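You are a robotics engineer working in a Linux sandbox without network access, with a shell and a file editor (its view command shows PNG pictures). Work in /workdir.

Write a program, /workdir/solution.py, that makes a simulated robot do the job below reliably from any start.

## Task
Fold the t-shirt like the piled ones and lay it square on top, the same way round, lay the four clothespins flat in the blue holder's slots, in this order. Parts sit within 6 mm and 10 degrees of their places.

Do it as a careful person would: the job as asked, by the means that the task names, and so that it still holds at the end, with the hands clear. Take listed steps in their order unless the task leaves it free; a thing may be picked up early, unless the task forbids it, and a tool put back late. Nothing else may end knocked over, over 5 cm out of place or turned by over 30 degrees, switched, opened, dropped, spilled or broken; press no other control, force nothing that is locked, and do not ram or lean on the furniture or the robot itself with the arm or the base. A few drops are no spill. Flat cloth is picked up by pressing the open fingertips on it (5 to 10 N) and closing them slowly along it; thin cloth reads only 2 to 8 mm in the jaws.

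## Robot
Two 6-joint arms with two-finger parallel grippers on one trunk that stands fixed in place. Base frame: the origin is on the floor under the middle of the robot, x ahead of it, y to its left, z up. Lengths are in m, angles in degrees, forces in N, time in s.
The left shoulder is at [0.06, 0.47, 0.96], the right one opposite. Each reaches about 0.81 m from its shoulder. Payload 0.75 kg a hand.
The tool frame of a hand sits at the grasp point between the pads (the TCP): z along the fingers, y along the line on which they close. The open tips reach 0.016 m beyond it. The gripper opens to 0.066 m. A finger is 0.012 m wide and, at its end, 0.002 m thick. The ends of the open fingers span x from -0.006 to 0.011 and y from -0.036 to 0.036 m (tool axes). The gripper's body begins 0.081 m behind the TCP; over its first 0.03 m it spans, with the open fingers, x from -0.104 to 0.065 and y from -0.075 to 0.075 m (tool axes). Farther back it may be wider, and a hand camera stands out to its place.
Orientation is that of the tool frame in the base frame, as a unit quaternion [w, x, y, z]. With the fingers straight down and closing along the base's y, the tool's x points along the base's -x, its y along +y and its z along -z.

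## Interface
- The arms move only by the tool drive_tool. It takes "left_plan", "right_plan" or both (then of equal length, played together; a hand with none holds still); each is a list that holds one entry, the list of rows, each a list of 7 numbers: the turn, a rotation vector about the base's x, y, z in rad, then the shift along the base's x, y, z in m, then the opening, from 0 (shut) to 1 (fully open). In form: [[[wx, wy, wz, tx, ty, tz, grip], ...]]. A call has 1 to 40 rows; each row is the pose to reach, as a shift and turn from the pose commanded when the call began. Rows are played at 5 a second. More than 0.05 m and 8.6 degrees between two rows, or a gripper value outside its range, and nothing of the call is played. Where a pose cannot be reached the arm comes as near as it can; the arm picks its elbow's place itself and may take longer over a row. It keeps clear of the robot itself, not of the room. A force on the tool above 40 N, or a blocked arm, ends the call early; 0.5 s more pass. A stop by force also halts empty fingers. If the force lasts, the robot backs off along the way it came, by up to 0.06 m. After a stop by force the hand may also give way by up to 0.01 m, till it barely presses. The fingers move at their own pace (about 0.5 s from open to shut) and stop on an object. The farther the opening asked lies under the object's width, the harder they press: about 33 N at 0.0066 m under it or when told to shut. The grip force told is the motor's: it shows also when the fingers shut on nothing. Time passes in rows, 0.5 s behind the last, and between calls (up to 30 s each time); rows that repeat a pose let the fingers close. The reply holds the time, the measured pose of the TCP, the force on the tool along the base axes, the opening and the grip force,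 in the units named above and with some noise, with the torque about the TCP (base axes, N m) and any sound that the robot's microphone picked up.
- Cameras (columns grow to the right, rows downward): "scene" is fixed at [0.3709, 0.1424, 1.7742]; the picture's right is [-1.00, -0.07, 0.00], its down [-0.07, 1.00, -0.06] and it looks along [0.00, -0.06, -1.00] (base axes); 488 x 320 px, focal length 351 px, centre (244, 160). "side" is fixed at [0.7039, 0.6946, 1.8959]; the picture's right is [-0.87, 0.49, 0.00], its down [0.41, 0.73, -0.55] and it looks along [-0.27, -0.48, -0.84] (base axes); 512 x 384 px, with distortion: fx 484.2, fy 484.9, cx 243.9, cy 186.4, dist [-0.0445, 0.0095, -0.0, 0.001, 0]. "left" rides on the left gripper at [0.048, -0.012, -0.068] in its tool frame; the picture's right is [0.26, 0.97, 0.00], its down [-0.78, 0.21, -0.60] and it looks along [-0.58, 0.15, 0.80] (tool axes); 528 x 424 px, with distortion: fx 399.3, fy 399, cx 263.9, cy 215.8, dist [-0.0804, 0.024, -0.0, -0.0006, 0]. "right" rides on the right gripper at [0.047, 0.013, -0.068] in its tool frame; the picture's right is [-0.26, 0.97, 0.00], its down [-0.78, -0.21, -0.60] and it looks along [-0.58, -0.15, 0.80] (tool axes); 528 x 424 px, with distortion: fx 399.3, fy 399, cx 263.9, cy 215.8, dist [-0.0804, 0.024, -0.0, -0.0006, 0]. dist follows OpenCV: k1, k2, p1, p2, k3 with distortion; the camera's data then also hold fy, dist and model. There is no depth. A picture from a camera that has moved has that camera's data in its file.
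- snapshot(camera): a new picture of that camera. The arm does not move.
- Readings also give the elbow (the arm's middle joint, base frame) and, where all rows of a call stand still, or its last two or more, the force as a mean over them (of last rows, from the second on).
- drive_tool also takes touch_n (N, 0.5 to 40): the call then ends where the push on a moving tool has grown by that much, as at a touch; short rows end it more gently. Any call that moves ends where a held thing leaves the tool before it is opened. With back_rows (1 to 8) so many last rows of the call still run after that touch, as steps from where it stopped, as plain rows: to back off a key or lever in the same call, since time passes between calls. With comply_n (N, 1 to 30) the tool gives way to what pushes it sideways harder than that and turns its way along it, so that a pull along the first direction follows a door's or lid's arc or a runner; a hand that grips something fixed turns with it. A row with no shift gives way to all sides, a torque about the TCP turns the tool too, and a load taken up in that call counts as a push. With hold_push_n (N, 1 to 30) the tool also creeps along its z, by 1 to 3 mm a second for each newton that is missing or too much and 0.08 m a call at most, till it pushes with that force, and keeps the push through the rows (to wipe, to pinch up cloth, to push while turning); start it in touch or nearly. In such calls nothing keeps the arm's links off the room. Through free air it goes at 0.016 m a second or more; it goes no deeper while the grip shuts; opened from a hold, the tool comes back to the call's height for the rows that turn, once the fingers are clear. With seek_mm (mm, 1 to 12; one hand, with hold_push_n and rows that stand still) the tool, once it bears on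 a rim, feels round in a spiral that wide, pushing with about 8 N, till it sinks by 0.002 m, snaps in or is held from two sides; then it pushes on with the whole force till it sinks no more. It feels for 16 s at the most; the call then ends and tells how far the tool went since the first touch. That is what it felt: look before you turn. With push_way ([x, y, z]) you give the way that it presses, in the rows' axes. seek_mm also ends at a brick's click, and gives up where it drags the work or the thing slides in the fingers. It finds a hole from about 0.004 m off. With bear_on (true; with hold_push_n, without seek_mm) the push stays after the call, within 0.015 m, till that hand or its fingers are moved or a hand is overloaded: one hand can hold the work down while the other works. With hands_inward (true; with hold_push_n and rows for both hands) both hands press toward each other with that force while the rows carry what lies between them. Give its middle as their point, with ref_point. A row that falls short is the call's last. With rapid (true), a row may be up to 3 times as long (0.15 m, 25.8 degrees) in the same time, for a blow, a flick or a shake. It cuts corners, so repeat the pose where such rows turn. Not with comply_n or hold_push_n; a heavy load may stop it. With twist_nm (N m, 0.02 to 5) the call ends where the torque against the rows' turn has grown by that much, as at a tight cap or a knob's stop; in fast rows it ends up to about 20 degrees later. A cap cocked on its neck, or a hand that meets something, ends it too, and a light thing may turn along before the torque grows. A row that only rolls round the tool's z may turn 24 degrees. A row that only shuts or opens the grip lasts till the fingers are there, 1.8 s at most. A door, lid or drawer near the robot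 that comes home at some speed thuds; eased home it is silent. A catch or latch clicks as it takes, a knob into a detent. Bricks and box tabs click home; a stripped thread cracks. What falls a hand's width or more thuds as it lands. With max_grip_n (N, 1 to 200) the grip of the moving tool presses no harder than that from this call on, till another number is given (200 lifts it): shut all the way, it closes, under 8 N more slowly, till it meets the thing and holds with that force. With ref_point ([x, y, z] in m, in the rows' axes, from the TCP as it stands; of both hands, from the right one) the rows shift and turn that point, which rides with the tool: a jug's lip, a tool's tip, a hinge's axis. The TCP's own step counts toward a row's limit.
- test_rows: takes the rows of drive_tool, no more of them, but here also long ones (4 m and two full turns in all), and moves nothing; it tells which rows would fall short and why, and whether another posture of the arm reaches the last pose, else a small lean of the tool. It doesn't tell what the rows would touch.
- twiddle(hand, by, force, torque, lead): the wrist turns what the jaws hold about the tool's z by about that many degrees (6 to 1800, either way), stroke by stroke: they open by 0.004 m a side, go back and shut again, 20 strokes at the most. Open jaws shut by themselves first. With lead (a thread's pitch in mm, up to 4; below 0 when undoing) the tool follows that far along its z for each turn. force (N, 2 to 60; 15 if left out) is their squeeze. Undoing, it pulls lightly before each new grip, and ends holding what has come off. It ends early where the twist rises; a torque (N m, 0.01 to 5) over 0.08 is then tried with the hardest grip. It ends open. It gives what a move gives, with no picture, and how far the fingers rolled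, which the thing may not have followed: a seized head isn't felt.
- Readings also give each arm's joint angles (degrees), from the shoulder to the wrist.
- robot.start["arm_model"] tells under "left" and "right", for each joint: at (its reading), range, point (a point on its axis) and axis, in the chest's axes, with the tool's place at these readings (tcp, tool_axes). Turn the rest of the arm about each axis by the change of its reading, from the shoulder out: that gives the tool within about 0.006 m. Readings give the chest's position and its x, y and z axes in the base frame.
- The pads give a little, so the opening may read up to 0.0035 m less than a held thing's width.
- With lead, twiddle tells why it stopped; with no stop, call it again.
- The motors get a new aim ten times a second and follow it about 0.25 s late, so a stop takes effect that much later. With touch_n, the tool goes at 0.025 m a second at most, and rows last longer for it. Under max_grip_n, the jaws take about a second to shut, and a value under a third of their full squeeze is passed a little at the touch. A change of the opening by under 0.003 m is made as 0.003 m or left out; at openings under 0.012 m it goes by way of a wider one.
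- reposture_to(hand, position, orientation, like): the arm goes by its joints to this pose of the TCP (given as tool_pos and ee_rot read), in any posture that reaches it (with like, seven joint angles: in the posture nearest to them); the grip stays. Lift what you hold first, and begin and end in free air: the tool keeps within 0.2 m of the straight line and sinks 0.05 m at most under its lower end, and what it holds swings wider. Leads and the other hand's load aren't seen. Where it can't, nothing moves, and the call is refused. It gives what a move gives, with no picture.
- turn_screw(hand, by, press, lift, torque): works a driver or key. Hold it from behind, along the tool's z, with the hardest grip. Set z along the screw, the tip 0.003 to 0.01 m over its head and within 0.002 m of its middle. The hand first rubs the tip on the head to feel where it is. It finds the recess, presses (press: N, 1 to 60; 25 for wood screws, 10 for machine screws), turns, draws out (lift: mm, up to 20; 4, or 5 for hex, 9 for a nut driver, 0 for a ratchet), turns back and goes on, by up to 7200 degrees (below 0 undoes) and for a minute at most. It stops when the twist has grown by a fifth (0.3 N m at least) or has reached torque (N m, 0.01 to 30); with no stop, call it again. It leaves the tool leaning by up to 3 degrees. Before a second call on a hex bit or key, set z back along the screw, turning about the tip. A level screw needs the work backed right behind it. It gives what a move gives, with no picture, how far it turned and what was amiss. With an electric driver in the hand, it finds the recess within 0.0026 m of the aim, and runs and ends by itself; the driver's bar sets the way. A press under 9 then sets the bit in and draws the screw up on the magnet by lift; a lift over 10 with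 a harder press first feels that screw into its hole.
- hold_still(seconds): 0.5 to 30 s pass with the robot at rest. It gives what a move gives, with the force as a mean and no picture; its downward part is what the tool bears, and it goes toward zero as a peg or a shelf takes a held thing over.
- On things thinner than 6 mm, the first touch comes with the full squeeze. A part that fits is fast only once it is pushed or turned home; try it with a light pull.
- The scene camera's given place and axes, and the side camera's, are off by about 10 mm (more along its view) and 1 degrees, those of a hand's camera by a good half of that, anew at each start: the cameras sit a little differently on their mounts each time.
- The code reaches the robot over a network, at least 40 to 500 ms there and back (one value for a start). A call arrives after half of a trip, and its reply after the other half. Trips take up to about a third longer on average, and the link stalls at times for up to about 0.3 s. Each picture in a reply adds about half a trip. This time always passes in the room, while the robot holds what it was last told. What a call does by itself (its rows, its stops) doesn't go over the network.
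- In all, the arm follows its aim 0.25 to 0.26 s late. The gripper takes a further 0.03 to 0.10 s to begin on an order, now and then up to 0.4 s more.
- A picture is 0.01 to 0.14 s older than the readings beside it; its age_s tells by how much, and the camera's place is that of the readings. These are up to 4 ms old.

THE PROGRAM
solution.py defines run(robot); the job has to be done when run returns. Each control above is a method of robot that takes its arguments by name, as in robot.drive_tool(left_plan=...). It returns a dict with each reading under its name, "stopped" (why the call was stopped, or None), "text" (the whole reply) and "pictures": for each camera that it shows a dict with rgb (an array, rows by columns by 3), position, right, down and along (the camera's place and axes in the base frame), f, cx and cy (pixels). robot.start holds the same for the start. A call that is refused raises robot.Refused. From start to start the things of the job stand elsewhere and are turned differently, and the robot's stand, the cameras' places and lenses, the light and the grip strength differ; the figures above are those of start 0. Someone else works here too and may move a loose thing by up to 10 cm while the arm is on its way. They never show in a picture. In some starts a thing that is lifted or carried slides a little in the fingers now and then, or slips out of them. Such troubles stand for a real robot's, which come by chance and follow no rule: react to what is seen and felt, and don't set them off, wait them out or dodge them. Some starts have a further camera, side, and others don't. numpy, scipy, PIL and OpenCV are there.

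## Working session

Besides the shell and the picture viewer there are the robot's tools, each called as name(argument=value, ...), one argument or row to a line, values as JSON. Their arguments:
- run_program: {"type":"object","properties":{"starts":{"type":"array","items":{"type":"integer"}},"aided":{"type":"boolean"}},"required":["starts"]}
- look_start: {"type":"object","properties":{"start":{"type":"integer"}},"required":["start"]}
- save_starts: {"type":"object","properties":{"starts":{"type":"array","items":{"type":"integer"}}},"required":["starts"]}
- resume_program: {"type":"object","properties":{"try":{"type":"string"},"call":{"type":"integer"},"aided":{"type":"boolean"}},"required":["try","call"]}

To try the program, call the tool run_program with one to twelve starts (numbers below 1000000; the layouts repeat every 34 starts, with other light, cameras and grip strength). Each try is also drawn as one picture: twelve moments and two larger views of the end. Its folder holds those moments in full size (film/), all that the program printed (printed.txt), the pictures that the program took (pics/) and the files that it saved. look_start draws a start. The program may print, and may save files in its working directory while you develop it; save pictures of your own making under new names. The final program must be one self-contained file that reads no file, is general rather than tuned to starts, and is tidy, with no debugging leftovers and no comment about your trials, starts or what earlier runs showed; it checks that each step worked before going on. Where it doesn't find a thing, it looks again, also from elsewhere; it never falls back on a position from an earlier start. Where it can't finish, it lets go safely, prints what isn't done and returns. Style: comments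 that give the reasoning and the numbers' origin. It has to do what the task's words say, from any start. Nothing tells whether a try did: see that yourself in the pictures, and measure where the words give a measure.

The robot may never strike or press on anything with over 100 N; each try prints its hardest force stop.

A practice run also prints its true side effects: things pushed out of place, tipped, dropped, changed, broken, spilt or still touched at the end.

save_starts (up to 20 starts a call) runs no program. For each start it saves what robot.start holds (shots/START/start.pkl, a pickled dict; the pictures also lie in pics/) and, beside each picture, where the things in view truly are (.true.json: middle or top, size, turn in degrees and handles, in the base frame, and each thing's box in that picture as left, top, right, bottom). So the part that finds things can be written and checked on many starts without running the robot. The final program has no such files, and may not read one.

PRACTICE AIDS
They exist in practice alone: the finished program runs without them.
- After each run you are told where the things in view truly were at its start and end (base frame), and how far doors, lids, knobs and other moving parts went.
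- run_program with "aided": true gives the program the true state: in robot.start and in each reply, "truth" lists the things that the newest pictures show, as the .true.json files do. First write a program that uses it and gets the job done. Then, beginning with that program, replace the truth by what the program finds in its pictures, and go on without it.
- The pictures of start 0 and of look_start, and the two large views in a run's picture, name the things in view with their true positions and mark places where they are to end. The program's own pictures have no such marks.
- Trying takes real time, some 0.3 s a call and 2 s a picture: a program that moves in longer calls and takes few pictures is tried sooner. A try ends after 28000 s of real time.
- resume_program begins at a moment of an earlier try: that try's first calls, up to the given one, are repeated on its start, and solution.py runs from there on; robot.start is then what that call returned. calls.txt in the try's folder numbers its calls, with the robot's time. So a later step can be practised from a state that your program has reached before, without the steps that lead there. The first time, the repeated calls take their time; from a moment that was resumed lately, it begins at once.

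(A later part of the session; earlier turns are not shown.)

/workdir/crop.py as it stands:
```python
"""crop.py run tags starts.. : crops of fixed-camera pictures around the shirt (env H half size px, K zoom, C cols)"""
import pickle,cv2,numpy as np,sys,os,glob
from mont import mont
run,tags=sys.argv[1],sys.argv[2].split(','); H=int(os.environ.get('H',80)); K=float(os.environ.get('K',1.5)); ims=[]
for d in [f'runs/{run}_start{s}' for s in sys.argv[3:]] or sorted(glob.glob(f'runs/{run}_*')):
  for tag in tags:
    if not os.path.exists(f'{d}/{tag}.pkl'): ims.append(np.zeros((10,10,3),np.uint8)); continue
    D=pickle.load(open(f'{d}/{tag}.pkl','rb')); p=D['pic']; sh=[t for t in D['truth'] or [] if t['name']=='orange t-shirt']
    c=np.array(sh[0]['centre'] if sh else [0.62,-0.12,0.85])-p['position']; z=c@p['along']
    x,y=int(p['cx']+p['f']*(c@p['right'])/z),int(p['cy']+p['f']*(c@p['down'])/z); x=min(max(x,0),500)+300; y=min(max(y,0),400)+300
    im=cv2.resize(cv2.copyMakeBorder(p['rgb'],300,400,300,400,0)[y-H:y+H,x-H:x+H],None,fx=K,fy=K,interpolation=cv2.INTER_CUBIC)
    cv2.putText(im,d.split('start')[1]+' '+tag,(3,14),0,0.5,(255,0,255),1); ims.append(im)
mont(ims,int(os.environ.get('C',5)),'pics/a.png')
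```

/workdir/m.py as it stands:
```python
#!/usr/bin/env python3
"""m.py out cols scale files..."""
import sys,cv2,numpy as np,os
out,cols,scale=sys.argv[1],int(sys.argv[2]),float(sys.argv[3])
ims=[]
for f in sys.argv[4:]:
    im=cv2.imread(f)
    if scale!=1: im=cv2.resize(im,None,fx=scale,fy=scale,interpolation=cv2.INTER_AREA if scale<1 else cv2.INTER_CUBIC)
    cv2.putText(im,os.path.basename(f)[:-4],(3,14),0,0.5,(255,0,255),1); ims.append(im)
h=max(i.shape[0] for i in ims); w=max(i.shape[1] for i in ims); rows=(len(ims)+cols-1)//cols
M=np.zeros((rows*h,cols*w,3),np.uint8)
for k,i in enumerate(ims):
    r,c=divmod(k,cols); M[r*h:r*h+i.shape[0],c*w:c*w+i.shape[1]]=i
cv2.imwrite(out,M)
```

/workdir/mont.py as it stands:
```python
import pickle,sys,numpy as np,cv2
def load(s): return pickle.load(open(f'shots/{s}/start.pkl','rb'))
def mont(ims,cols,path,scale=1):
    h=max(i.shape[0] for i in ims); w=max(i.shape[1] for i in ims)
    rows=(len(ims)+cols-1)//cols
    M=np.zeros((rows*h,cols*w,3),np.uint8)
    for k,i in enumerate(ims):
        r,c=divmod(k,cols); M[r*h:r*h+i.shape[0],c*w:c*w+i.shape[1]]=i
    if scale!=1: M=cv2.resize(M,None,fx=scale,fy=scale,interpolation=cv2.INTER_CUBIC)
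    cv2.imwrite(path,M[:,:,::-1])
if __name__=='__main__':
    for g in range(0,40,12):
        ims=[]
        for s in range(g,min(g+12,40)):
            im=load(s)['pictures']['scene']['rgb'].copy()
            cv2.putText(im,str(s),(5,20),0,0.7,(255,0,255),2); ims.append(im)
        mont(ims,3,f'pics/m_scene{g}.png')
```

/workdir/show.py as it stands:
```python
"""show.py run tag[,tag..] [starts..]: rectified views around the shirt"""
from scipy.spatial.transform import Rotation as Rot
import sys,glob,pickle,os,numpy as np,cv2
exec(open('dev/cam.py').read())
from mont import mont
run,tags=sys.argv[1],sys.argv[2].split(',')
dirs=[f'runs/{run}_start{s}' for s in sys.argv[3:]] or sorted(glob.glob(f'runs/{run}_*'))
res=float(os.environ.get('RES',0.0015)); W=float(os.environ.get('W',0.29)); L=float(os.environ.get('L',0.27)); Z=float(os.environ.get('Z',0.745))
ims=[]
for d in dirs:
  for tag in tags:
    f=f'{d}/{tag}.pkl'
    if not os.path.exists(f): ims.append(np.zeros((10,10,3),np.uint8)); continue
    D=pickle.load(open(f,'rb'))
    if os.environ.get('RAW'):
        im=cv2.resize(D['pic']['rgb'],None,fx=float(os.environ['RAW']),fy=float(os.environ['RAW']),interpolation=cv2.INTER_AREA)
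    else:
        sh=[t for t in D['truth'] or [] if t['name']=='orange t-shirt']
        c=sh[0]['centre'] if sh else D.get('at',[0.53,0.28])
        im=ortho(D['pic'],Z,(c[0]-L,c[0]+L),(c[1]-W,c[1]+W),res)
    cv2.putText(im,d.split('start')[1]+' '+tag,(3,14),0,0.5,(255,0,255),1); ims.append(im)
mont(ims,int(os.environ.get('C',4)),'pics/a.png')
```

run_program(
  starts=[2,3,7,9,0,30,4,10,33,8],
  aided=true,
)

```text
start 2: the program crashed; ended at 162 s after 93 calls; force stops 0; side effects: ps tee is still touched; picture: runs/018_start2/film.png
truly, at the start (base frame, m): orange t-shirt middle [0.568, 0.251, 0.742], its own corners (two of the hem, then the upper outer ends) [[0.337, 0.084, 0.742], [0.337, 0.417, 0.742], [0.683, 0.503, 0.743], [0.683, -0.002, 0.743]], the middle of its top edge [0.771, 0.251, 0.742], 100% lying open; blue holder middle [0.438, -0.229, 0.746], turned 90.0 degrees; clothespin middle [0.355, -0.104, 0.748], turned 86.0 degrees; clothespin middle [0.433, 0.002, 0.748], turned 1.0 degrees; clothespin middle [0.422, -0.072, 0.748], turned 112.0 degrees; clothespin middle [0.49, -0.103, 0.748], turned -110.0 degrees; folded orange t-shirt middle [0.66, -0.131, 0.771], turned -93.0 degrees; folded orange t-shirt middle [0.67, -0.131, 0.75], turned -95.0 degrees
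truly, at the end (base frame, m): orange t-shirt middle [0.561, 0.144, 0.749], its own corners (two of the hem, then the upper outer ends) [[0.338, 0.189, 0.746], [0.408, 0.283, 0.757], [0.667, 0.052, 0.759], [0.673, 0.131, 0.749]], the middle of its top edge [0.738, 0.08, 0.742], 48% lying open; blue holder middle [0.438, -0.229, 0.746], turned 90.0 degrees; clothespin middle [0.355, -0.104, 0.748], turned 86.0 degrees; clothespin middle [0.433, 0.002, 0.748], turned 1.0 degrees; clothespin middle [0.422, -0.072, 0.748], turned 112.0 degrees; clothespin middle [0.49, -0.103, 0.748], turned -110.0 degrees; folded orange t-shirt middle [0.66, -0.131, 0.771], turned -93.0 degrees; folded orange t-shirt middle [0.67, -0.131, 0.75], turned -95.0 degrees
Traceback (most recent call last):
  File "solution.py", line 770, in run
    go([(A, top + adv * t, 0.028 + (H - 0.028) * (1 - t ** power), 90 + 90 * t ** 1.5, 35 + 10 * t) for t in np.linspace(0.1, 1, 12)], half); show(L, 'end', A); show(Rt, 'end', A); fixed(robot, 'side', 'down'); report(A, 'down')
    ~~^^^^^^^^^^^^^^^^^^^^^^^^^^^^^^^^^^^^^^^^^^^^^^^^^^^^^^^^^^^^^^^^^^^^^^^^^^^^^^^^^^^^^^^^^^^^^^^^^^^^^^^^^^^^^^^^^^^^^^^^^^^^^^^^^^^^^^
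  File "solution.py", line 764, in go
    move({a: [held(a.side, F, u, half, z, flip, lean) for F, u, z, flip, lean in way] for a in (L, Rt)}, pace=pace)
    ~~~~^^^^^^^^^^^^^^^^^^^^^^^^^^^^^^^^^^^^^^^^^^^^^^^^^^^^^^^^^^^^^^^^^^^^^^^^^^^^^^^^^^^^^^^^^^^^^^^^^^^^^^^^^^^
  File "solution.py", line 502, in move
    ok = _move(ways, *a, **k)
  File "solution.py", line 383, in move
    if not play({arm: rows for arm, (rows, _) in plans.items()}, **options):
           ~~~~^^^^^^^^^^^^^^^^^^^^^^^^^^^^^^^^^^^^^^^^^^^^^^^^^^^^^^^^^^^^
  File "solution.py", line 358, in play
    lead.reading.update(lead.robot.drive_tool(
                        ~~~~~~~~~~~~~~~~~~~~~^
Refused: row 1 steps farther than a row can; nothing moved

start 3: the program ran to its end; ended at 308 s after 144 calls; force stops 0; side effects: none; picture: runs/018_start3/film.png
truly, at the start (base frame, m): orange t-shirt middle [0.529, 0.22, 0.742], its own corners (two of the hem, then the upper outer ends) [[0.301, 0.049, 0.742], [0.294, 0.382, 0.742], [0.639, 0.475, 0.743], [0.649, -0.03, 0.743]], the middle of its top edge [0.732, 0.224, 0.742], 100% lying open; blue holder middle [0.382, -0.278, 0.746], turned -179.0 degrees; clothespin middle [0.299, -0.152, 0.748], turned 86.0 degrees; clothespin middle [0.26, -0.214, 0.748], turned 98.0 degrees; clothespin middle [0.332, -0.046, 0.748], turned -66.0 degrees; clothespin middle [0.418, -0.129, 0.748], turned 59.0 degrees; folded orange t-shirt middle [0.617, -0.207, 0.771], turned -73.0 degrees; folded orange t-shirt middle [0.627, -0.196, 0.75], turned -76.0 degrees
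truly, at the end (base frame, m): orange t-shirt middle [0.599, -0.194, 0.79], its own corners (two of the hem, then the upper outer ends) [[0.682, -0.088, 0.769], [0.674, -0.25, 0.787], [0.625, -0.168, 0.79], [0.613, -0.226, 0.787]], the middle of its top edge [0.707, -0.163, 0.783], 29% lying open; blue holder middle [0.382, -0.278, 0.746], turned -179.0 degrees; clothespin middle [0.299, -0.152, 0.748], turned 86.0 degrees; clothespin middle [0.26, -0.214, 0.748], turned 98.0 degrees; clothespin middle [0.332, -0.046, 0.748], turned -66.0 degrees; clothespin middle [0.443, -0.119, 0.748], turned 73.0 degrees; pepper pot middle [0.307, 0.634, 0.768], turned 90.0 degrees; mustard pot middle [0.347, 0.579, 0.757], turned 90.0 degrees; salt pot middle [0.382, 0.634, 0.768], turned 90.0 degrees; egg spoon middle [0.345, 0.685, 0.748], turned -88.0 degrees; egg spoon middle [0.345, 0.734, 0.748], turned -92.0 degrees

start 7: the program ran to its end; ended at 320 s after 143 calls; force stops 0; side effects: none; picture: runs/018_start7/film.png
truly, at the start (base frame, m): orange t-shirt middle [0.591, 0.224, 0.742], its own corners (two of the hem, then the upper outer ends) [[0.344, 0.081, 0.742], [0.377, 0.413, 0.742], [0.73, 0.464, 0.743], [0.681, -0.038, 0.743]], the middle of its top edge [0.793, 0.205, 0.742], 100% lying open; blue holder middle [0.397, -0.291, 0.746], turned -90.0 degrees; clothespin middle [0.339, -0.139, 0.748], turned -91.0 degrees; clothespin middle [0.411, -0.025, 0.748], turned -121.0 degrees; clothespin middle [0.502, -0.282, 0.748], turned -96.0 degrees; clothespin middle [0.492, -0.131, 0.748], turned -128.0 degrees; folded orange t-shirt middle [0.732, -0.201, 0.771], turned -84.0 degrees
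truly, at the end (base frame, m): orange t-shirt middle [0.665, -0.112, 0.776], its own corners (two of the hem, then the upper outer ends) [[0.64, -0.135, 0.811], [0.798, -0.213, 0.823], [0.648, -0.038, 0.79], [0.712, -0.115, 0.794]], the middle of its top edge [0.605, -0.007, 0.746], 31% lying open; blue holder middle [0.397, -0.291, 0.746], turned -90.0 degrees; clothespin middle [0.339, -0.139, 0.748], turned -91.0 degrees; clothespin middle [0.411, -0.025, 0.748], turned -121.0 degrees; clothespin middle [0.502, -0.282, 0.748], turned -96.0 degrees; clothespin middle [0.495, -0.131, 0.748], turned -130.0 degrees; pepper pot middle [0.357, 0.634, 0.768], turned 90.0 degrees; mustard pot middle [0.397, 0.579, 0.757], turned 90.0 degrees; salt pot middle [0.432, 0.634, 0.768], turned 90.0 degrees; egg spoon middle [0.395, 0.685, 0.748], turned -88.0 degrees; egg spoon middle [0.395, 0.734, 0.748], turned -92.0 degrees; egg cup middle [0.359, 0.797, 0.758], turned 90.0 degrees; egg cup middle [0.431, 0.797, 0.758], turned 90.0 degrees

start 9: the program ran to its end; ended at 288 s after 143 calls; force stops 0; side effects: none; picture: runs/018_start9/film.png
truly, at the start (base frame, m): orange t-shirt middle [0.452, 0.281, 0.742], its own corners (two of the hem, then the upper outer ends) [[0.214, 0.124, 0.742], [0.228, 0.457, 0.742], [0.577, 0.528, 0.743], [0.556, 0.024, 0.743]], the middle of its top edge [0.655, 0.273, 0.742], 100% lying open; blue holder middle [0.286, -0.257, 0.746], turned -179.0 degrees; clothespin middle [0.271, 0.03, 0.748], turned 84.0 degrees; clothespin middle [0.253, -0.106, 0.748], turned -101.0 degrees; clothespin middle [0.33, -0.106, 0.748], turned 127.0 degrees; clothespin middle [0.439, 0.002, 0.748], turned 161.0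 degrees; folded orange t-shirt middle [0.508, -0.198, 0.771], turned -87.0 degrees; folded orange t-shirt middle [0.519, -0.192, 0.75], turned -89.0 degrees
truly, at the end (base frame, m): orange t-shirt middle [0.441, -0.171, 0.773], its own corners (two of the hem, then the upper outer ends) [[0.376, -0.099, 0.751], [0.372, -0.167, 0.749], [0.537, -0.214, 0.783], [0.488, -0.111, 0.786]], the middle of its top edge [0.612, -0.19, 0.784], 46% lying open; blue holder middle [0.286, -0.257, 0.746], turned -179.0 degrees; clothespin middle [0.271, 0.03, 0.748], turned 84.0 degrees; clothespin middle [0.253, -0.106, 0.748], turned -101.0 degrees; clothespin middle [0.305, -0.162, 0.748], turned 116.0 degrees; clothespin middle [0.44, -0.047, 0.748], turned -144.0 degrees

start 0: the program crashed; ended at 153 s after 95 calls; force stops 0; side effects: ps tee is still touched; picture: runs/018_start0/film.png
truly, at the start (base frame, m): orange t-shirt middle [0.581, 0.391, 0.742], its own corners (two of the hem, then the upper outer ends) [[0.353, 0.22, 0.742], [0.346, 0.553, 0.742], [0.691, 0.646, 0.743], [0.701, 0.141, 0.743]], the middle of its top edge [0.784, 0.395, 0.742], 100% lying open; blue holder middle [0.405, -0.156, 0.746], turned -85.0 degrees; clothespin middle [0.363, -0.016, 0.748], turned 87.0 degrees; clothespin middle [0.309, -0.093, 0.748], turned 89.0 degrees; clothespin middle [0.469, -0.035, 0.748], turned 138.0 degrees; clothespin middle [0.467, 0.111, 0.748], turned -178.0 degrees; folded orange t-shirt middle [0.677, -0.062, 0.771], turned -59.0 degrees; folded orange t-shirt middle [0.682, -0.057, 0.75], turned -61.0 degrees
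truly, at the end (base frame, m): orange t-shirt middle [0.572, 0.27, 0.748], its own corners (two of the hem, then the upper outer ends) [[0.335, 0.267, 0.748], [0.383, 0.365, 0.76], [0.704, 0.212, 0.759], [0.704, 0.27, 0.757]], the middle of its top edge [0.763, 0.244, 0.742], 50% lying open; blue holder middle [0.405, -0.156, 0.746], turned -85.0 degrees; clothespin middle [0.363, -0.016, 0.748], turned 87.0 degrees; clothespin middle [0.309, -0.093, 0.748], turned 89.0 degrees; clothespin middle [0.469, -0.035, 0.748], turned 138.0 degrees; clothespin middle [0.467, 0.111, 0.748], turned -178.0 degrees; folded orange t-shirt middle [0.682, -0.057, 0.75], turned -61.0 degrees; folded orange t-shirt middle [0.677, -0.062, 0.771], turned -59.0 degrees; salt pot middle [0.432, 0.784, 0.768], turned 90.0 degrees
Traceback (most recent call last):
  File "solution.py", line 770, in run
    go([(A, top + adv * t, 0.028 + (H - 0.028) * (1 - t ** power), 90 + 90 * t ** 1.5, 35 + 10 * t) for t in np.linspace(0.1, 1, 12)], half); show(L, 'end', A); show(Rt, 'end', A); fixed(robot, 'side', 'down'); report(A, 'down')
    ~~^^^^^^^^^^^^^^^^^^^^^^^^^^^^^^^^^^^^^^^^^^^^^^^^^^^^^^^^^^^^^^^^^^^^^^^^^^^^^^^^^^^^^^^^^^^^^^^^^^^^^^^^^^^^^^^^^^^^^^^^^^^^^^^^^^^^^^
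  File "solution.py", line 764, in go
    move({a: [held(a.side, F, u, half, z, flip, lean) for F, u, z, flip, lean in way] for a in (L, Rt)}, pace=pace)
    ~~~~^^^^^^^^^^^^^^^^^^^^^^^^^^^^^^^^^^^^^^^^^^^^^^^^^^^^^^^^^^^^^^^^^^^^^^^^^^^^^^^^^^^^^^^^^^^^^^^^^^^^^^^^^^^
  File "solution.py", line 502, in move
    ok = _move(ways, *a, **k)
  File "solution.py", line 383, in move
    if not play({arm: rows for arm, (rows, _) in plans.items()}, **options):
           ~~~~^^^^^^^^^^^^^^^^^^^^^^^^^^^^^^^^^^^^^^^^^^^^^^^^^^^^^^^^^^^^
  File "solution.py", line 358, in play
    lead.reading.update(lead.robot.drive_tool(
                        ~~~~~~~~~~~~~~~~~~~~~^
Refused: row 1 steps farther than a row can; nothing moved

start 30: the program crashed; ended at 214 s after 126 calls; force stops 0; side effects: ps tee is still touched; picture: runs/018_start30/film.png
truly, at the start (base frame, m): orange t-shirt middle [0.497, 0.295, 0.742], its own corners (two of the hem, then the upper outer ends) [[0.271, 0.121, 0.742], [0.26, 0.454, 0.742], [0.603, 0.552, 0.743], [0.621, 0.047, 0.743]], the middle of its top edge [0.7, 0.303, 0.742], 100% lying open; blue holder middle [0.283, -0.248, 0.746], turned 13.0 degrees; clothespin middle [0.373, -0.021, 0.748], turned 61.0 degrees; clothespin middle [0.281, -0.11, 0.748], turned -83.0 degrees; clothespin middle [0.265, -0.026, 0.748], turned 180.0 degrees; clothespin middle [0.377, -0.097, 0.748], turned 11.0 degrees; folded orange t-shirt middle [0.59, -0.137, 0.771], turned -105.0 degrees; folded orange t-shirt middle [0.599, -0.137, 0.75], turned -108.0 degrees
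truly, at the end (base frame, m): orange t-shirt middle [0.473, 0.15, 0.751], its own corners (two of the hem, then the upper outer ends) [[0.405, 0.009, 0.745], [0.351, 0.09, 0.796], [0.314, 0.13, 0.741], [0.448, 0.246, 0.755]], the middle of its top edge [0.484, 0.313, 0.742], 45% lying open; blue holder middle [0.283, -0.248, 0.746], turned 13.0 degrees; clothespin middle [0.383, -0.037, 0.748], turned 38.0 degrees; clothespin middle [0.281, -0.11, 0.748], turned -83.0 degrees; clothespin middle [0.265, -0.026, 0.748], turned 180.0 degrees; clothespin middle [0.377, -0.097, 0.748], turned 11.0 degrees; folded orange t-shirt middle [0.586, -0.137, 0.771], turned -102.0 degrees; folded orange t-shirt middle [0.596, -0.139, 0.75], turned -105.0 degrees; pepper pot middle [0.257, 0.684, 0.768], turned 90.0 degrees
Traceback (most recent call last):
  File "solution.py", line 786, in run
    go([(E, ug - (drop + 0.03) * (1 - t), 0.075 + (base + drop - 0.075) * (1 - t ** power), 90 + 90 * t ** 1.5, 35 + 10 * t) for t in np.linspace(0, 1, 12)], half); show(L, 'laid', P); show(Rt, 'laid', P); fixed(robot, 'side', 'y1'); report(PT, 'y1')
    ~~^^^^^^^^^^^^^^^^^^^^^^^^^^^^^^^^^^^^^^^^^^^^^^^^^^^^^^^^^^^^^^^^^^^^^^^^^^^^^^^^^^^^^^^^^^^^^^^^^^^^^^^^^^^^^^^^^^^^^^^^^^^^^^^^^^^^^^^^^^^^^^^^^^^^^^^^^^^^^
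  File "solution.py", line 764, in go
    move({a: [held(a.side, F, u, half, z, flip, lean) for F, u, z, flip, lean in way] for a in (L, Rt)}, pace=pace)
    ~~~~^^^^^^^^^^^^^^^^^^^^^^^^^^^^^^^^^^^^^^^^^^^^^^^^^^^^^^^^^^^^^^^^^^^^^^^^^^^^^^^^^^^^^^^^^^^^^^^^^^^^^^^^^^^
  File "solution.py", line 502, in move
    ok = _move(ways, *a, **k)
  File "solution.py", line 383, in move
    if not play({arm: rows for arm, (rows, _) in plans.items()}, **options):
           ~~~~^^^^^^^^^^^^^^^^^^^^^^^^^^^^^^^^^^^^^^^^^^^^^^^^^^^^^^^^^^^^
  File "solution.py", line 358, in play
    lead.reading.update(lead.robot.drive_tool(
                        ~~~~~~~~~~~~~~~~~~~~~^
Refused: row 1 steps farther than a row can; nothing moved

start 4: the program crashed; ended at 130 s after 63 calls; force stops 0; side effects: ps tee is still touched; picture: runs/018_start4/film.png
truly, at the start (base frame, m): orange t-shirt middle [0.58, 0.223, 0.742], its own corners (two of the hem, then the upper outer ends) [[0.338, 0.072, 0.742], [0.36, 0.404, 0.742], [0.711, 0.467, 0.743], [0.678, -0.037, 0.743]], the middle of its top edge [0.782, 0.209, 0.742], 100% lying open; blue holder middle [0.375, -0.303, 0.746], turned -95.0 degrees; clothespin middle [0.343, -0.095, 0.748], turned 103.0 degrees; clothespin middle [0.403, -0.045, 0.748], turned -66.0 degrees; clothespin middle [0.42, -0.161, 0.748], turned -99.0 degrees; clothespin middle [0.466, -0.215, 0.748], turned -87.0 degrees; folded orange t-shirt middle [0.614, -0.224, 0.771], turned -90.0 degrees; folded orange t-shirt middle [0.624, -0.221, 0.75], turned -92.0 degrees
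truly, at the end (base frame, m): orange t-shirt middle [0.591, 0.311, 0.75], its own corners (two of the hem, then the upper outer ends) [[0.398, 0.329, 0.752], [0.432, 0.428, 0.745], [0.656, 0.279, 0.756], [0.672, 0.293, 0.762]], the middle of its top edge [0.715, 0.188, 0.742], 44% lying open; blue holder middle [0.375, -0.303, 0.746], turned -95.0 degrees; clothespin middle [0.343, -0.095, 0.748], turned 103.0 degrees; clothespin middle [0.403, -0.045, 0.748], turned -66.0 degrees; clothespin middle [0.42, -0.161, 0.748], turned -99.0 degrees; clothespin middle [0.466, -0.215, 0.748], turned -87.0 degrees; mustard pot middle [0.397, 0.579, 0.757], turned 90.0 degrees; salt pot middle [0.432, 0.634, 0.768], turned 90.0 degrees; pepper pot middle [0.357, 0.634, 0.768], turned 90.0 degrees; folded orange t-shirt middle [0.614, -0.224, 0.771], turned -90.0 degrees; egg spoon middle [0.395, 0.685, 0.748], turned -88.0 degrees; folded orange t-shirt middle [0.624, -0.221, 0.75], turned -92.0 degrees
Traceback (most recent call last):
  File "solution.py", line 753, in run
    press_path(L, [B(0.235, 0), c, c, G(0.21, 0)], [B.yaw + 90, B.yaw + 80, -105, -110], B)
    ~~~~~~~~~~^^^^^^^^^^^^^^^^^^^^^^^^^^^^^^^^^^^^^^^^^^^^^^^^^^^^^^^^^^^^^^^^^^^^^^^^^^^^^
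  File "solution.py", line 722, in press_path
    arm.move(way, hold_push_n=push, push_way=[0, 0, -1]); show(arm, 'slid', S)
    ~~~~~~~~^^^^^^^^^^^^^^^^^^^^^^^^^^^^^^^^^^^^^^^^^^^^
  File "solution.py", line 315, in move
    return move({self: way}, grip, pace, **options)
  File "solution.py", line 502, in move
    ok = _move(ways, *a, **k)
  File "solution.py", line 383, in move
    if not play({arm: rows for arm, (rows, _) in plans.items()}, **options):
           ~~~~^^^^^^^^^^^^^^^^^^^^^^^^^^^^^^^^^^^^^^^^^^^^^^^^^^^^^^^^^^^^
  File "solution.py", line 358, in play
    lead.reading.update(lead.robot.drive_tool(
                        ~~~~~~~~~~~~~~~~~~~~~^
Refused: row 1 steps farther than a row can; nothing moved

start 10: the program ran to its end; ended at 258 s after 132 calls; force stops 0; side effects: none; picture: runs/018_start10/film.png
truly, at the start (base frame, m): orange t-shirt middle [0.51, 0.231, 0.742], its own corners (two of the hem, then the upper outer ends) [[0.274, 0.07, 0.742], [0.283, 0.403, 0.742], [0.632, 0.48, 0.743], [0.618, -0.024, 0.743]], the middle of its top edge [0.713, 0.226, 0.742], 100% lying open; blue holder middle [0.278, -0.307, 0.746], turned -85.0 degrees; clothespin middle [0.244, -0.088, 0.748], turned 73.0 degrees; clothespin middle [0.291, -0.169, 0.748], turned -90.0 degrees; clothespin middle [0.39, -0.088, 0.748], turned -34.0 degrees; clothespin middle [0.373, -0.224, 0.748], turned -102.0 degrees; folded orange t-shirt middle [0.584, -0.192, 0.771], turned -73.0 degrees; folded orange t-shirt middle [0.593, -0.18, 0.75], turned -76.0 degrees
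truly, at the end (base frame, m): orange t-shirt middle [0.507, 0.104, 0.755], its own corners (two of the hem, then the upper outer ends) [[0.59, 0.189, 0.747], [0.631, 0.084, 0.745], [0.546, 0.06, 0.759], [0.452, 0.139, 0.756]], the middle of its top edge [0.602, 0.149, 0.749], 31% lying open; blue holder middle [0.278, -0.307, 0.746], turned -85.0 degrees; clothespin middle [0.244, -0.088, 0.748], turned 73.0 degrees; clothespin middle [0.291, -0.169, 0.748], turned -90.0 degrees; clothespin middle [0.39, -0.088, 0.748], turned -34.0 degrees; clothespin middle [0.373, -0.224, 0.748], turned -102.0 degrees; mustard pot middle [0.297, 0.579, 0.757], turned 90.0 degrees; salt pot middle [0.332, 0.634, 0.768], turned 90.0 degrees; pepper pot middle [0.257, 0.634, 0.768], turned 90.0 degrees; egg spoon middle [0.295, 0.685, 0.748], turned -88.0 degrees; egg spoon middle [0.295, 0.734, 0.748], turned -92.0 degrees; egg cup middle [0.331, 0.797, 0.758], turned 90.0 degrees; egg cup middle [0.259, 0.797, 0.758], turned 90.0 degrees; breakfast tray middle [0.497, 0.783, 0.751], turned -90.0 degrees; boiled egg middle [0.287, 0.88, 0.772], turned 90.0 degrees

start 33: the program ran to its end; ended at 217 s after 119 calls; force stops 0; side effects: none; picture: runs/018_start33/film.png
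truly, at the start (base frame, m): orange t-shirt middle [0.438, 0.225, 0.742], its own corners (two of the hem, then the upper outer ends) [[0.209, 0.056, 0.742], [0.204, 0.389, 0.742], [0.55, 0.479, 0.743], [0.556, -0.023, 0.743]], the middle of its top edge [0.641, 0.228, 0.742], 100% lying open; blue holder middle [0.286, -0.255, 0.746], turned -79.0 degrees; clothespin middle [0.251, -0.063, 0.748], turned 94.0 degrees; clothespin middle [0.302, -0.114, 0.748], turned -94.0 degrees; clothespin middle [0.354, -0.117, 0.748], turned 87.0 degrees; clothespin middle [0.411, -0.098, 0.748], turned -64.0 degrees; folded orange t-shirt middle [0.604, -0.144, 0.771], turned -105.0 degrees; folded orange t-shirt middle [0.614, -0.143, 0.75], turned -107.0 degrees
truly, at the end (base frame, m): orange t-shirt middle [0.59, -0.064, 0.777], its own corners (two of the hem, then the upper outer ends) [[0.59, 0.097, 0.746], [0.648, -0.051, 0.762], [0.656, -0.107, 0.783], [0.582, 0.06, 0.753]], the middle of its top edge [0.701, -0.148, 0.783], 34% lying open; blue holder middle [0.286, -0.255, 0.746], turned -79.0 degrees; clothespin middle [0.251, -0.063, 0.748], turned 94.0 degrees; clothespin middle [0.302, -0.114, 0.748], turned -94.0 degrees; clothespin middle [0.354, -0.117, 0.748], turned 87.0 degrees; clothespin middle [0.411, -0.098, 0.748], turned -64.0 degrees; mustard pot middle [0.297, 0.629, 0.757], turned 90.0 degrees; salt pot middle [0.332, 0.684, 0.768], turned 90.0 degrees; pepper pot middle [0.257, 0.684, 0.768], turned 90.0 degrees; egg spoon middle [0.294, 0.736, 0.748], turned -88.0 degrees; egg spoon middle [0.294, 0.784, 0.748], turned -92.0 degrees; egg cup middle [0.331, 0.847, 0.758], turned 90.0 degrees; egg cup middle [0.259, 0.847, 0.758], turned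 90.0 degrees

start 8: the program crashed; ended at 162 s after 82 calls; force stops 0; side effects: none; picture: runs/018_start8/film.png
truly, at the start (base frame, m): orange t-shirt middle [0.529, 0.226, 0.742], its own corners (two of the hem, then the upper outer ends) [[0.289, 0.071, 0.742], [0.306, 0.404, 0.742], [0.656, 0.472, 0.743], [0.631, -0.032, 0.743]], the middle of its top edge [0.732, 0.216, 0.742], 100% lying open; blue holder middle [0.374, -0.328, 0.746], turned 3.0 degrees; clothespin middle [0.285, -0.097, 0.748], turned -122.0 degrees; clothespin middle [0.346, -0.082, 0.748], turned -99.0 degrees; clothespin middle [0.37, -0.189, 0.748], turned 106.0 degrees; clothespin middle [0.428, -0.154, 0.748], turned -96.0 degrees; folded orange t-shirt middle [0.666, -0.239, 0.771], turned -80.0 degrees; folded orange t-shirt middle [0.677, -0.228, 0.75], turned -83.0 degrees
truly, at the end (base frame, m): orange t-shirt middle [0.51, 0.112, 0.749], its own corners (two of the hem, then the upper outer ends) [[0.554, 0.34, 0.751], [0.648, 0.244, 0.75], [0.439, 0.017, 0.759], [0.507, 0.045, 0.765]], the middle of its top edge [0.458, -0.058, 0.742], 50% lying open; blue holder middle [0.374, -0.328, 0.746], turned 3.0 degrees; clothespin middle [0.285, -0.097, 0.748], turned -122.0 degrees; clothespin middle [0.346, -0.082, 0.748], turned -99.0 degrees; clothespin middle [0.37, -0.189, 0.748], turned 106.0 degrees; clothespin middle [0.428, -0.154, 0.748], turned -96.0 degrees
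Traceback (most recent call last):
  File "solution.py", line 765, in run
    A, half = pick(B, 0.022 if opt == 'Y' else 0.045, wd, 0.008, 'e1', gap); log('half', half)
              ~~~~^^^^^^^^^^^^^^^^^^^^^^^^^^^^^^^^^^^^^^^^^^^^^^^^^^^^^^^^^
  File "solution.py", line 760, in pick
    goto(L, B(ug, hi + 0.03, 0.2), tool_axes(B.yaw + 180, 10, B.yaw - 90)); goto(Rt, B(ug + 0.03, lo - 0.08, 0.2), within_reach('right', B(ug + 0.03, lo - 0.08, 0.2), tool_axes(B.yaw + 180, 15, B.yaw + 90)))
    ~~~~^^^^^^^^^^^^^^^^^^^^^^^^^^^^^^^^^^^^^^^^^^^^^^^^^^^^^^^^^^^^^^^^^^
  File "solution.py", line 712, in goto
    arm.move([forward(arm.side, q0 + (q1 - q0) * t) for t in np.linspace(1 / n, 1, n)], grip=grip)
    ~~~~~~~~^^^^^^^^^^^^^^^^^^^^^^^^^^^^^^^^^^^^^^^^^^^^^^^^^^^^^^^^^^^^^^^^^^^^^^^^^^^^^^^^^^^^^^
  File "solution.py", line 315, in move
    return move({self: way}, grip, pace, **options)
  File "solution.py", line 502, in move
    ok = _move(ways, *a, **k)
  File "solution.py", line 383, in move
    if not play({arm: rows for arm, (rows, _) in plans.items()}, **options):
           ~~~~^^^^^^^^^^^^^^^^^^^^^^^^^^^^^^^^^^^^^^^^^^^^^^^^^^^^^^^^^^^^
  File "solution.py", line 358, in play
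    lead.reading.update(lead.robot.drive_tool(
                        ~~~~~~~~~~~~~~~~~~~~~^
Refused: row 1 steps farther than a row can; nothing moved
```

```bash
cd /workdir; for s in 2 30 4 8; do echo == $s; grep -A40 "blob" runs/018_start$s/log.txt | grep -E "SHORT|goto|pinch|top t|half|side_axes" | tail -9 | cut -c1-200; done
```

```text
== 2
   SHORT right 0.036 [0.363 0.161 0.76 ]  ['rightan: row 1 (row 1: joint 2 at its end (1 is at the shoulder); short by 0.016 m and 1.0 degrees)']
   SHORT right 0.043 [0.363 0.161 0.749]  ['rightan: row 1 (row 1: joint 2 at its end (1 is at the shoulder); short by 0.016 m and 1.0 degrees)']
pinch t=151.1 w=6610 r tip=[ 17.7 -77.   41.4] z=[ 0.67  0.16 -0.73] q=[ 75.  71.  32. -44.  65. -79.] F=[0.9 3.5 1.5] gap=0.0211 gf=0.0 
pinch t=157.8 w=6649 l tip=[25.7 86.2  7. ] z=[-0.04 -0.17 -0.98] q=[ 23.  29. 112.  13.  37. 171.] F=[1.5 1.2 7.3] gap=0.0047 gf=6.4 
half 0.08373229914546153
   SHORT left 0.181 [0.407 0.298 0.94 ]  ['left n: row 7 (row 7: joint 6 at its end (1 is at the shoulder); short by 0.003 m and 3.0 degrees)']
   SHORT right 0.174 [0.355 0.139 0.94 ]  ['left n: row 7 (row 7: joint 6 at its end (1 is at the shoulder); short by 0.003 m and 3.0 degrees)']
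top t=160.0 w=6666 l tip=[-0.9 78.2 19.1] z=[-0.02 -0.24 -0.97] q=[ 22.  26. 116.  20.  35. 175.] F=[ 3.4 -1.7 -2.8] gap=0.0035 gf=3.9 
top t=160.0 w=6666 r tip=[ -2.3 -83.1  26.3] z=[ 0.39  0.26 -0.89] q=[ 69.  67.  35. -19.  59. -73.] F=[ 4.  10.7 -2.9] gap=0.0 gf=23.8 
== 30
  side_axes right 2 0.638
  side_axes left 0 0.398
pinch t=203.6 w=6733 r tip=[ 49.6 -52.2   7. ] z=[ 0.11  0.26 -0.96] q=[  61.   66.   38.    4.   59. -106.] F=[-3.8 -8.5  7.3] gap=0.0035 gf=4.2 
pinch t=210.4 w=6779 l tip=[ 51.7 114.4   4. ] z=[-0.05 -0.26 -0.96] q=[ 23.  31. 112.  21.  39. 167.] F=[-2.4  3.3 11.7] gap=0.0014 gf=0.1 
half 0.08504294380634113
   SHORT left 0.25 [0.467 0.253 1.   ]  ['left n: row 4 (row 4: joint 6 at its end (1 is at the shoulder); short by 0.009 m and 5.0 degrees)']
   SHORT right 0.25 [0.424 0.089 1.   ]  ['left n: row 4 (row 4: joint 6 at its end (1 is at the shoulder); short by 0.009 m and 5.0 degrees)']
   SHORT left 0.314 [0.411 0.063 1.   ]  ['left n: row 1 (row 1: joint 6 at its end (1 is at the shoulder); short by 0.008 m and 3.0 degrees)']
   SHORT right 0.308 [ 0.366 -0.101  1.   ]  ['left n: row 1 (row 1: joint 6 at its end (1 is at the shoulder); short by 0.008 m and 3.0 degrees)']
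== 4
  goto [ 21.   9.  72.   2. 111.   4.] [ 26.  68.  27. -37. 103. 112.]
   SHORT left 0.027 [0.599 0.344 0.752]  ['left n: row 1 (row 1: joint 2 at its end (1 is at the shoulder); short by 0.03 m and 1.0 degrees)']
== 8
  goto [ 33.   6.  77.   4. 109.  15.] [ 31.  47.  62. -23.  85. 124.]
  goto [ 50.  42.  17.   6. 119.  36.] [ 23.  24. 111. -53.   7.  59.]
   SHORT left 0.202 [0.674 0.096 0.748]  ['left n: row 2 (row 2: joint 4, 6 at its end (1 is at the shoulder); short by 0.012 m and 4.0 degrees']
   SHORT left 0.378 [0.363 0.07  1.07 ]  ['left n: row 1 (row 1: joint 4, 6 at its end (1 is at the shoulder); short by 0.025 m and 2.0 degrees']
  goto [  -4.   67.   18. -149. -103.   79.] [ 15.  64.  11.   3. 115. 106.]
```

```bash
cd /workdir; C=5 RES=0.0016 W=0.2 L=0.25 python3 show.py 018 V2,V2b,V3,V4,V5 3 7 9 30
```

```text
(no output)
```

View /workdir/pics/a.png

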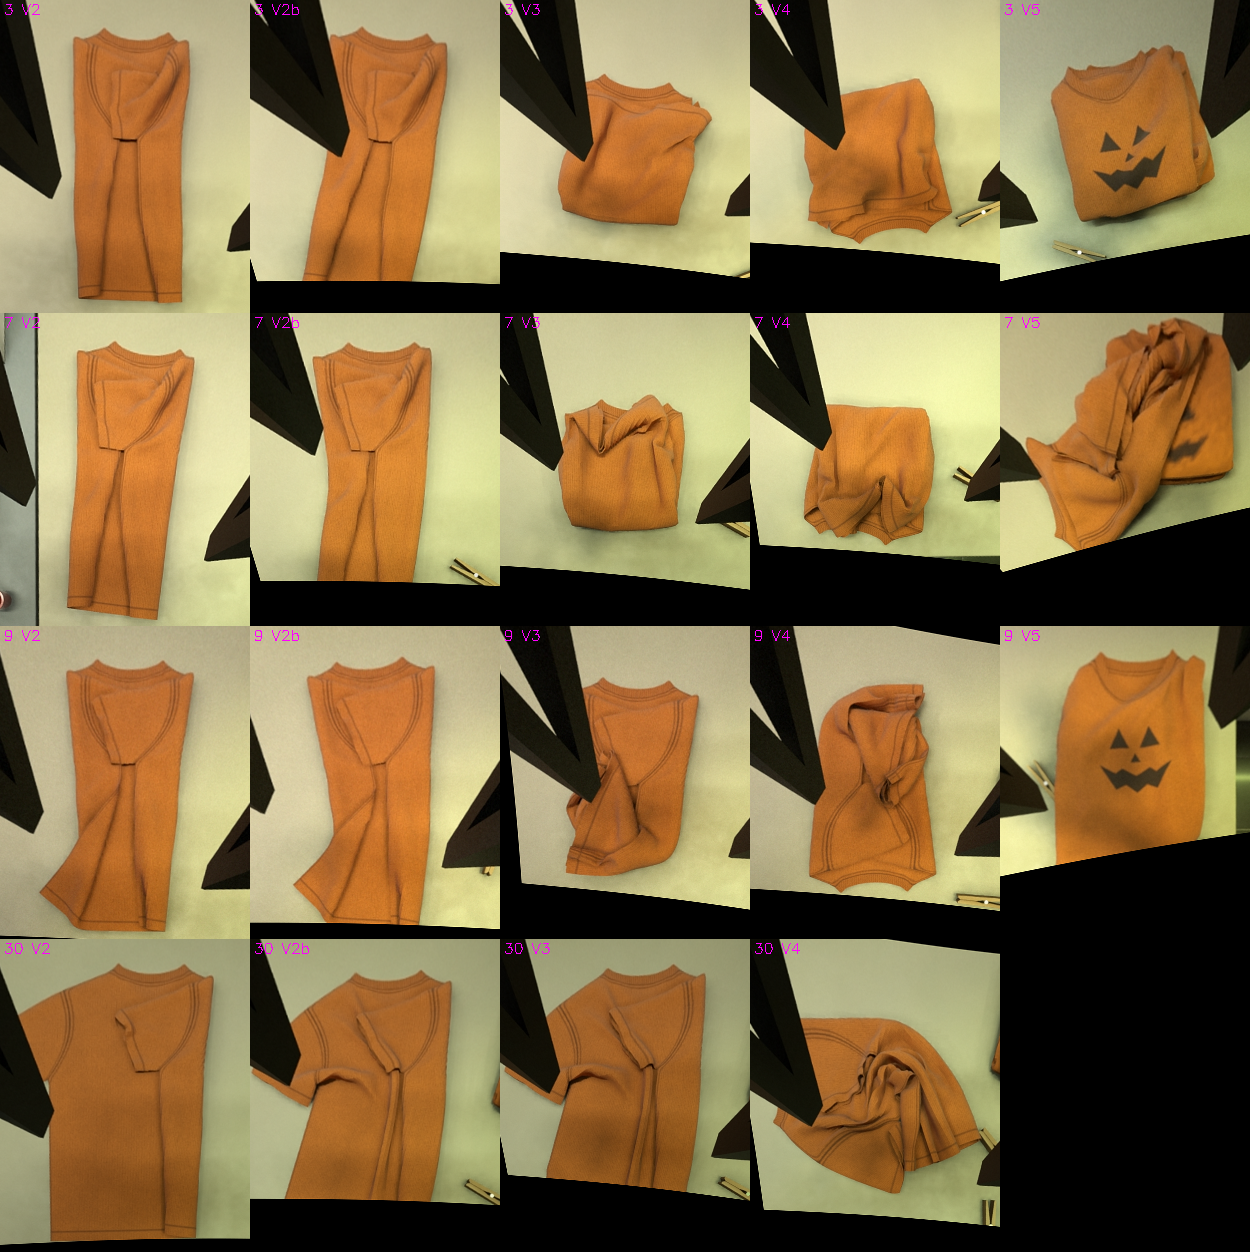

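```bash
cd /workdir
C=5 RES=0.0016 W=0.2 L=0.25 python3 show.py 018 V2,V2b,V2c,V3,V5 10 33 8; cp pics/a.png pics/b.png; C=5 K=1.55 H=80 python3 crop.py 018 top,down,y0,y1,end 3 7; ./m.py pics/c.png 1 1 pics/b.png pics/a.png; grep -E ">>|half|^s |blob|pinch" runs/018_start3/log.txt | cut -c1-170 | tail -22
```

```text
pinch t=100.1 w=6502 l tip=[ 304.5 -226.3    7. ] z=[ 0.43 -0.12 -0.89] q=[ 40.  62.  48. -12.  47.  20.] F=[-3.   2.3  7. ] gap=0.0027 gf=6.6 
>> V2 [(3, 10, 7), (18, 141, 19), (355, 30, 20), (362, 85, 17), (424, 59, 2)] 0.51 38
  blob [0.295 0.286 0.74 ] -0.8 len 0.434 wid 0.184 fill 0.9
>> V2b [(13, -101, 7), (56, 26, 17), (370, -133, 20), (377, -78, 17), (439, -105, 2)] 0.5 38
  blob [0.337 0.161 0.74 ] -6.3 len 0.411 wid 0.192 fill 0.83
pinch t=155.1 w=6667 r tip=[ 23.7 -54.5   3.3] z=[ 0.1   0.23 -0.97] q=[  62.   66.   38.    5.   60. -110.] F=[-4.6 -8.1  7.7] gap=0.0049 gf=5.6 
pinch t=164.9 w=6723 l tip=[31.8 77.1  8.4] z=[ 0.   -0.22 -0.97] q=[  29.   27.  117.   25.   32. -172.] F=[-0.5  1.1  6.9] gap=0.0049 gf=26.1 
half 0.06756768098267757
>> top [(-2, -19, 208), (-1, 51, 207), (188, -22, 20), (188, 34, 17), (256, 11, 2)] 0.36 226
>> down [(236, -90, 23), (211, 82, 25), (195, -22, 18), (196, 34, 12), (260, 13, 2)] 0.29 57
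  blob [0.401 0.183 0.74 ] -16.6 len 0.238 wid 0.203 fill 0.79
>> V3 [(220, -70, 8), (167, 86, 29), (167, -11, 19), (156, 43, 12), (224, 35, 2)] 0.3 47
  blob [0.282 0.109 0.74 ] 10.3 len 0.24 wid 0.224 fill 0.77
>> V4 [(38, 89, 4), (67, -74, 27), (81, 19, 16), (86, -35, 9), (17, -14, 2)] 0.31 46
pinch t=246.1 w=6963 r tip=[ 56.8 -85.7   6.7] z=[-0.03  0.31 -0.95] q=[  55.   51.   70.   20.   46. -143.] F=[-1.8 -5.7  7.6] gap=0.0027 gf=25.6 
pinch t=251.8 w=6996 l tip=[51.6 73.2  6.5] z=[ 0.07 -0.29 -0.95] q=[  40.   24.  126.   36.   20. -157.] F=[-2.7  4.3  7.9] gap=0.0084 gf=7.3 
half 0.0812341571162888
s 0.08
>> y1 [(24, 150, 66), (-7, -4, 53), (-42, 82, 50), (-63, 29, 47), (27, 58, 92)] 0.26 93
>> y2 [(46, 126, 16), (-6, -7, 53), (-41, 82, 51), (-62, 28, 47), (37, 52, 74)] 0.26 88
>> y3 [(96, 94, 29), (43, -59, 47), (19, 35, 50), (-9, -17, 47), (97, 13, 43)] 0.28 80
>> V5 [(97, 95, 29), (42, -58, 47), (19, 35, 50), (-9, -17, 47), (99, 16, 43)] 0.29 79
```

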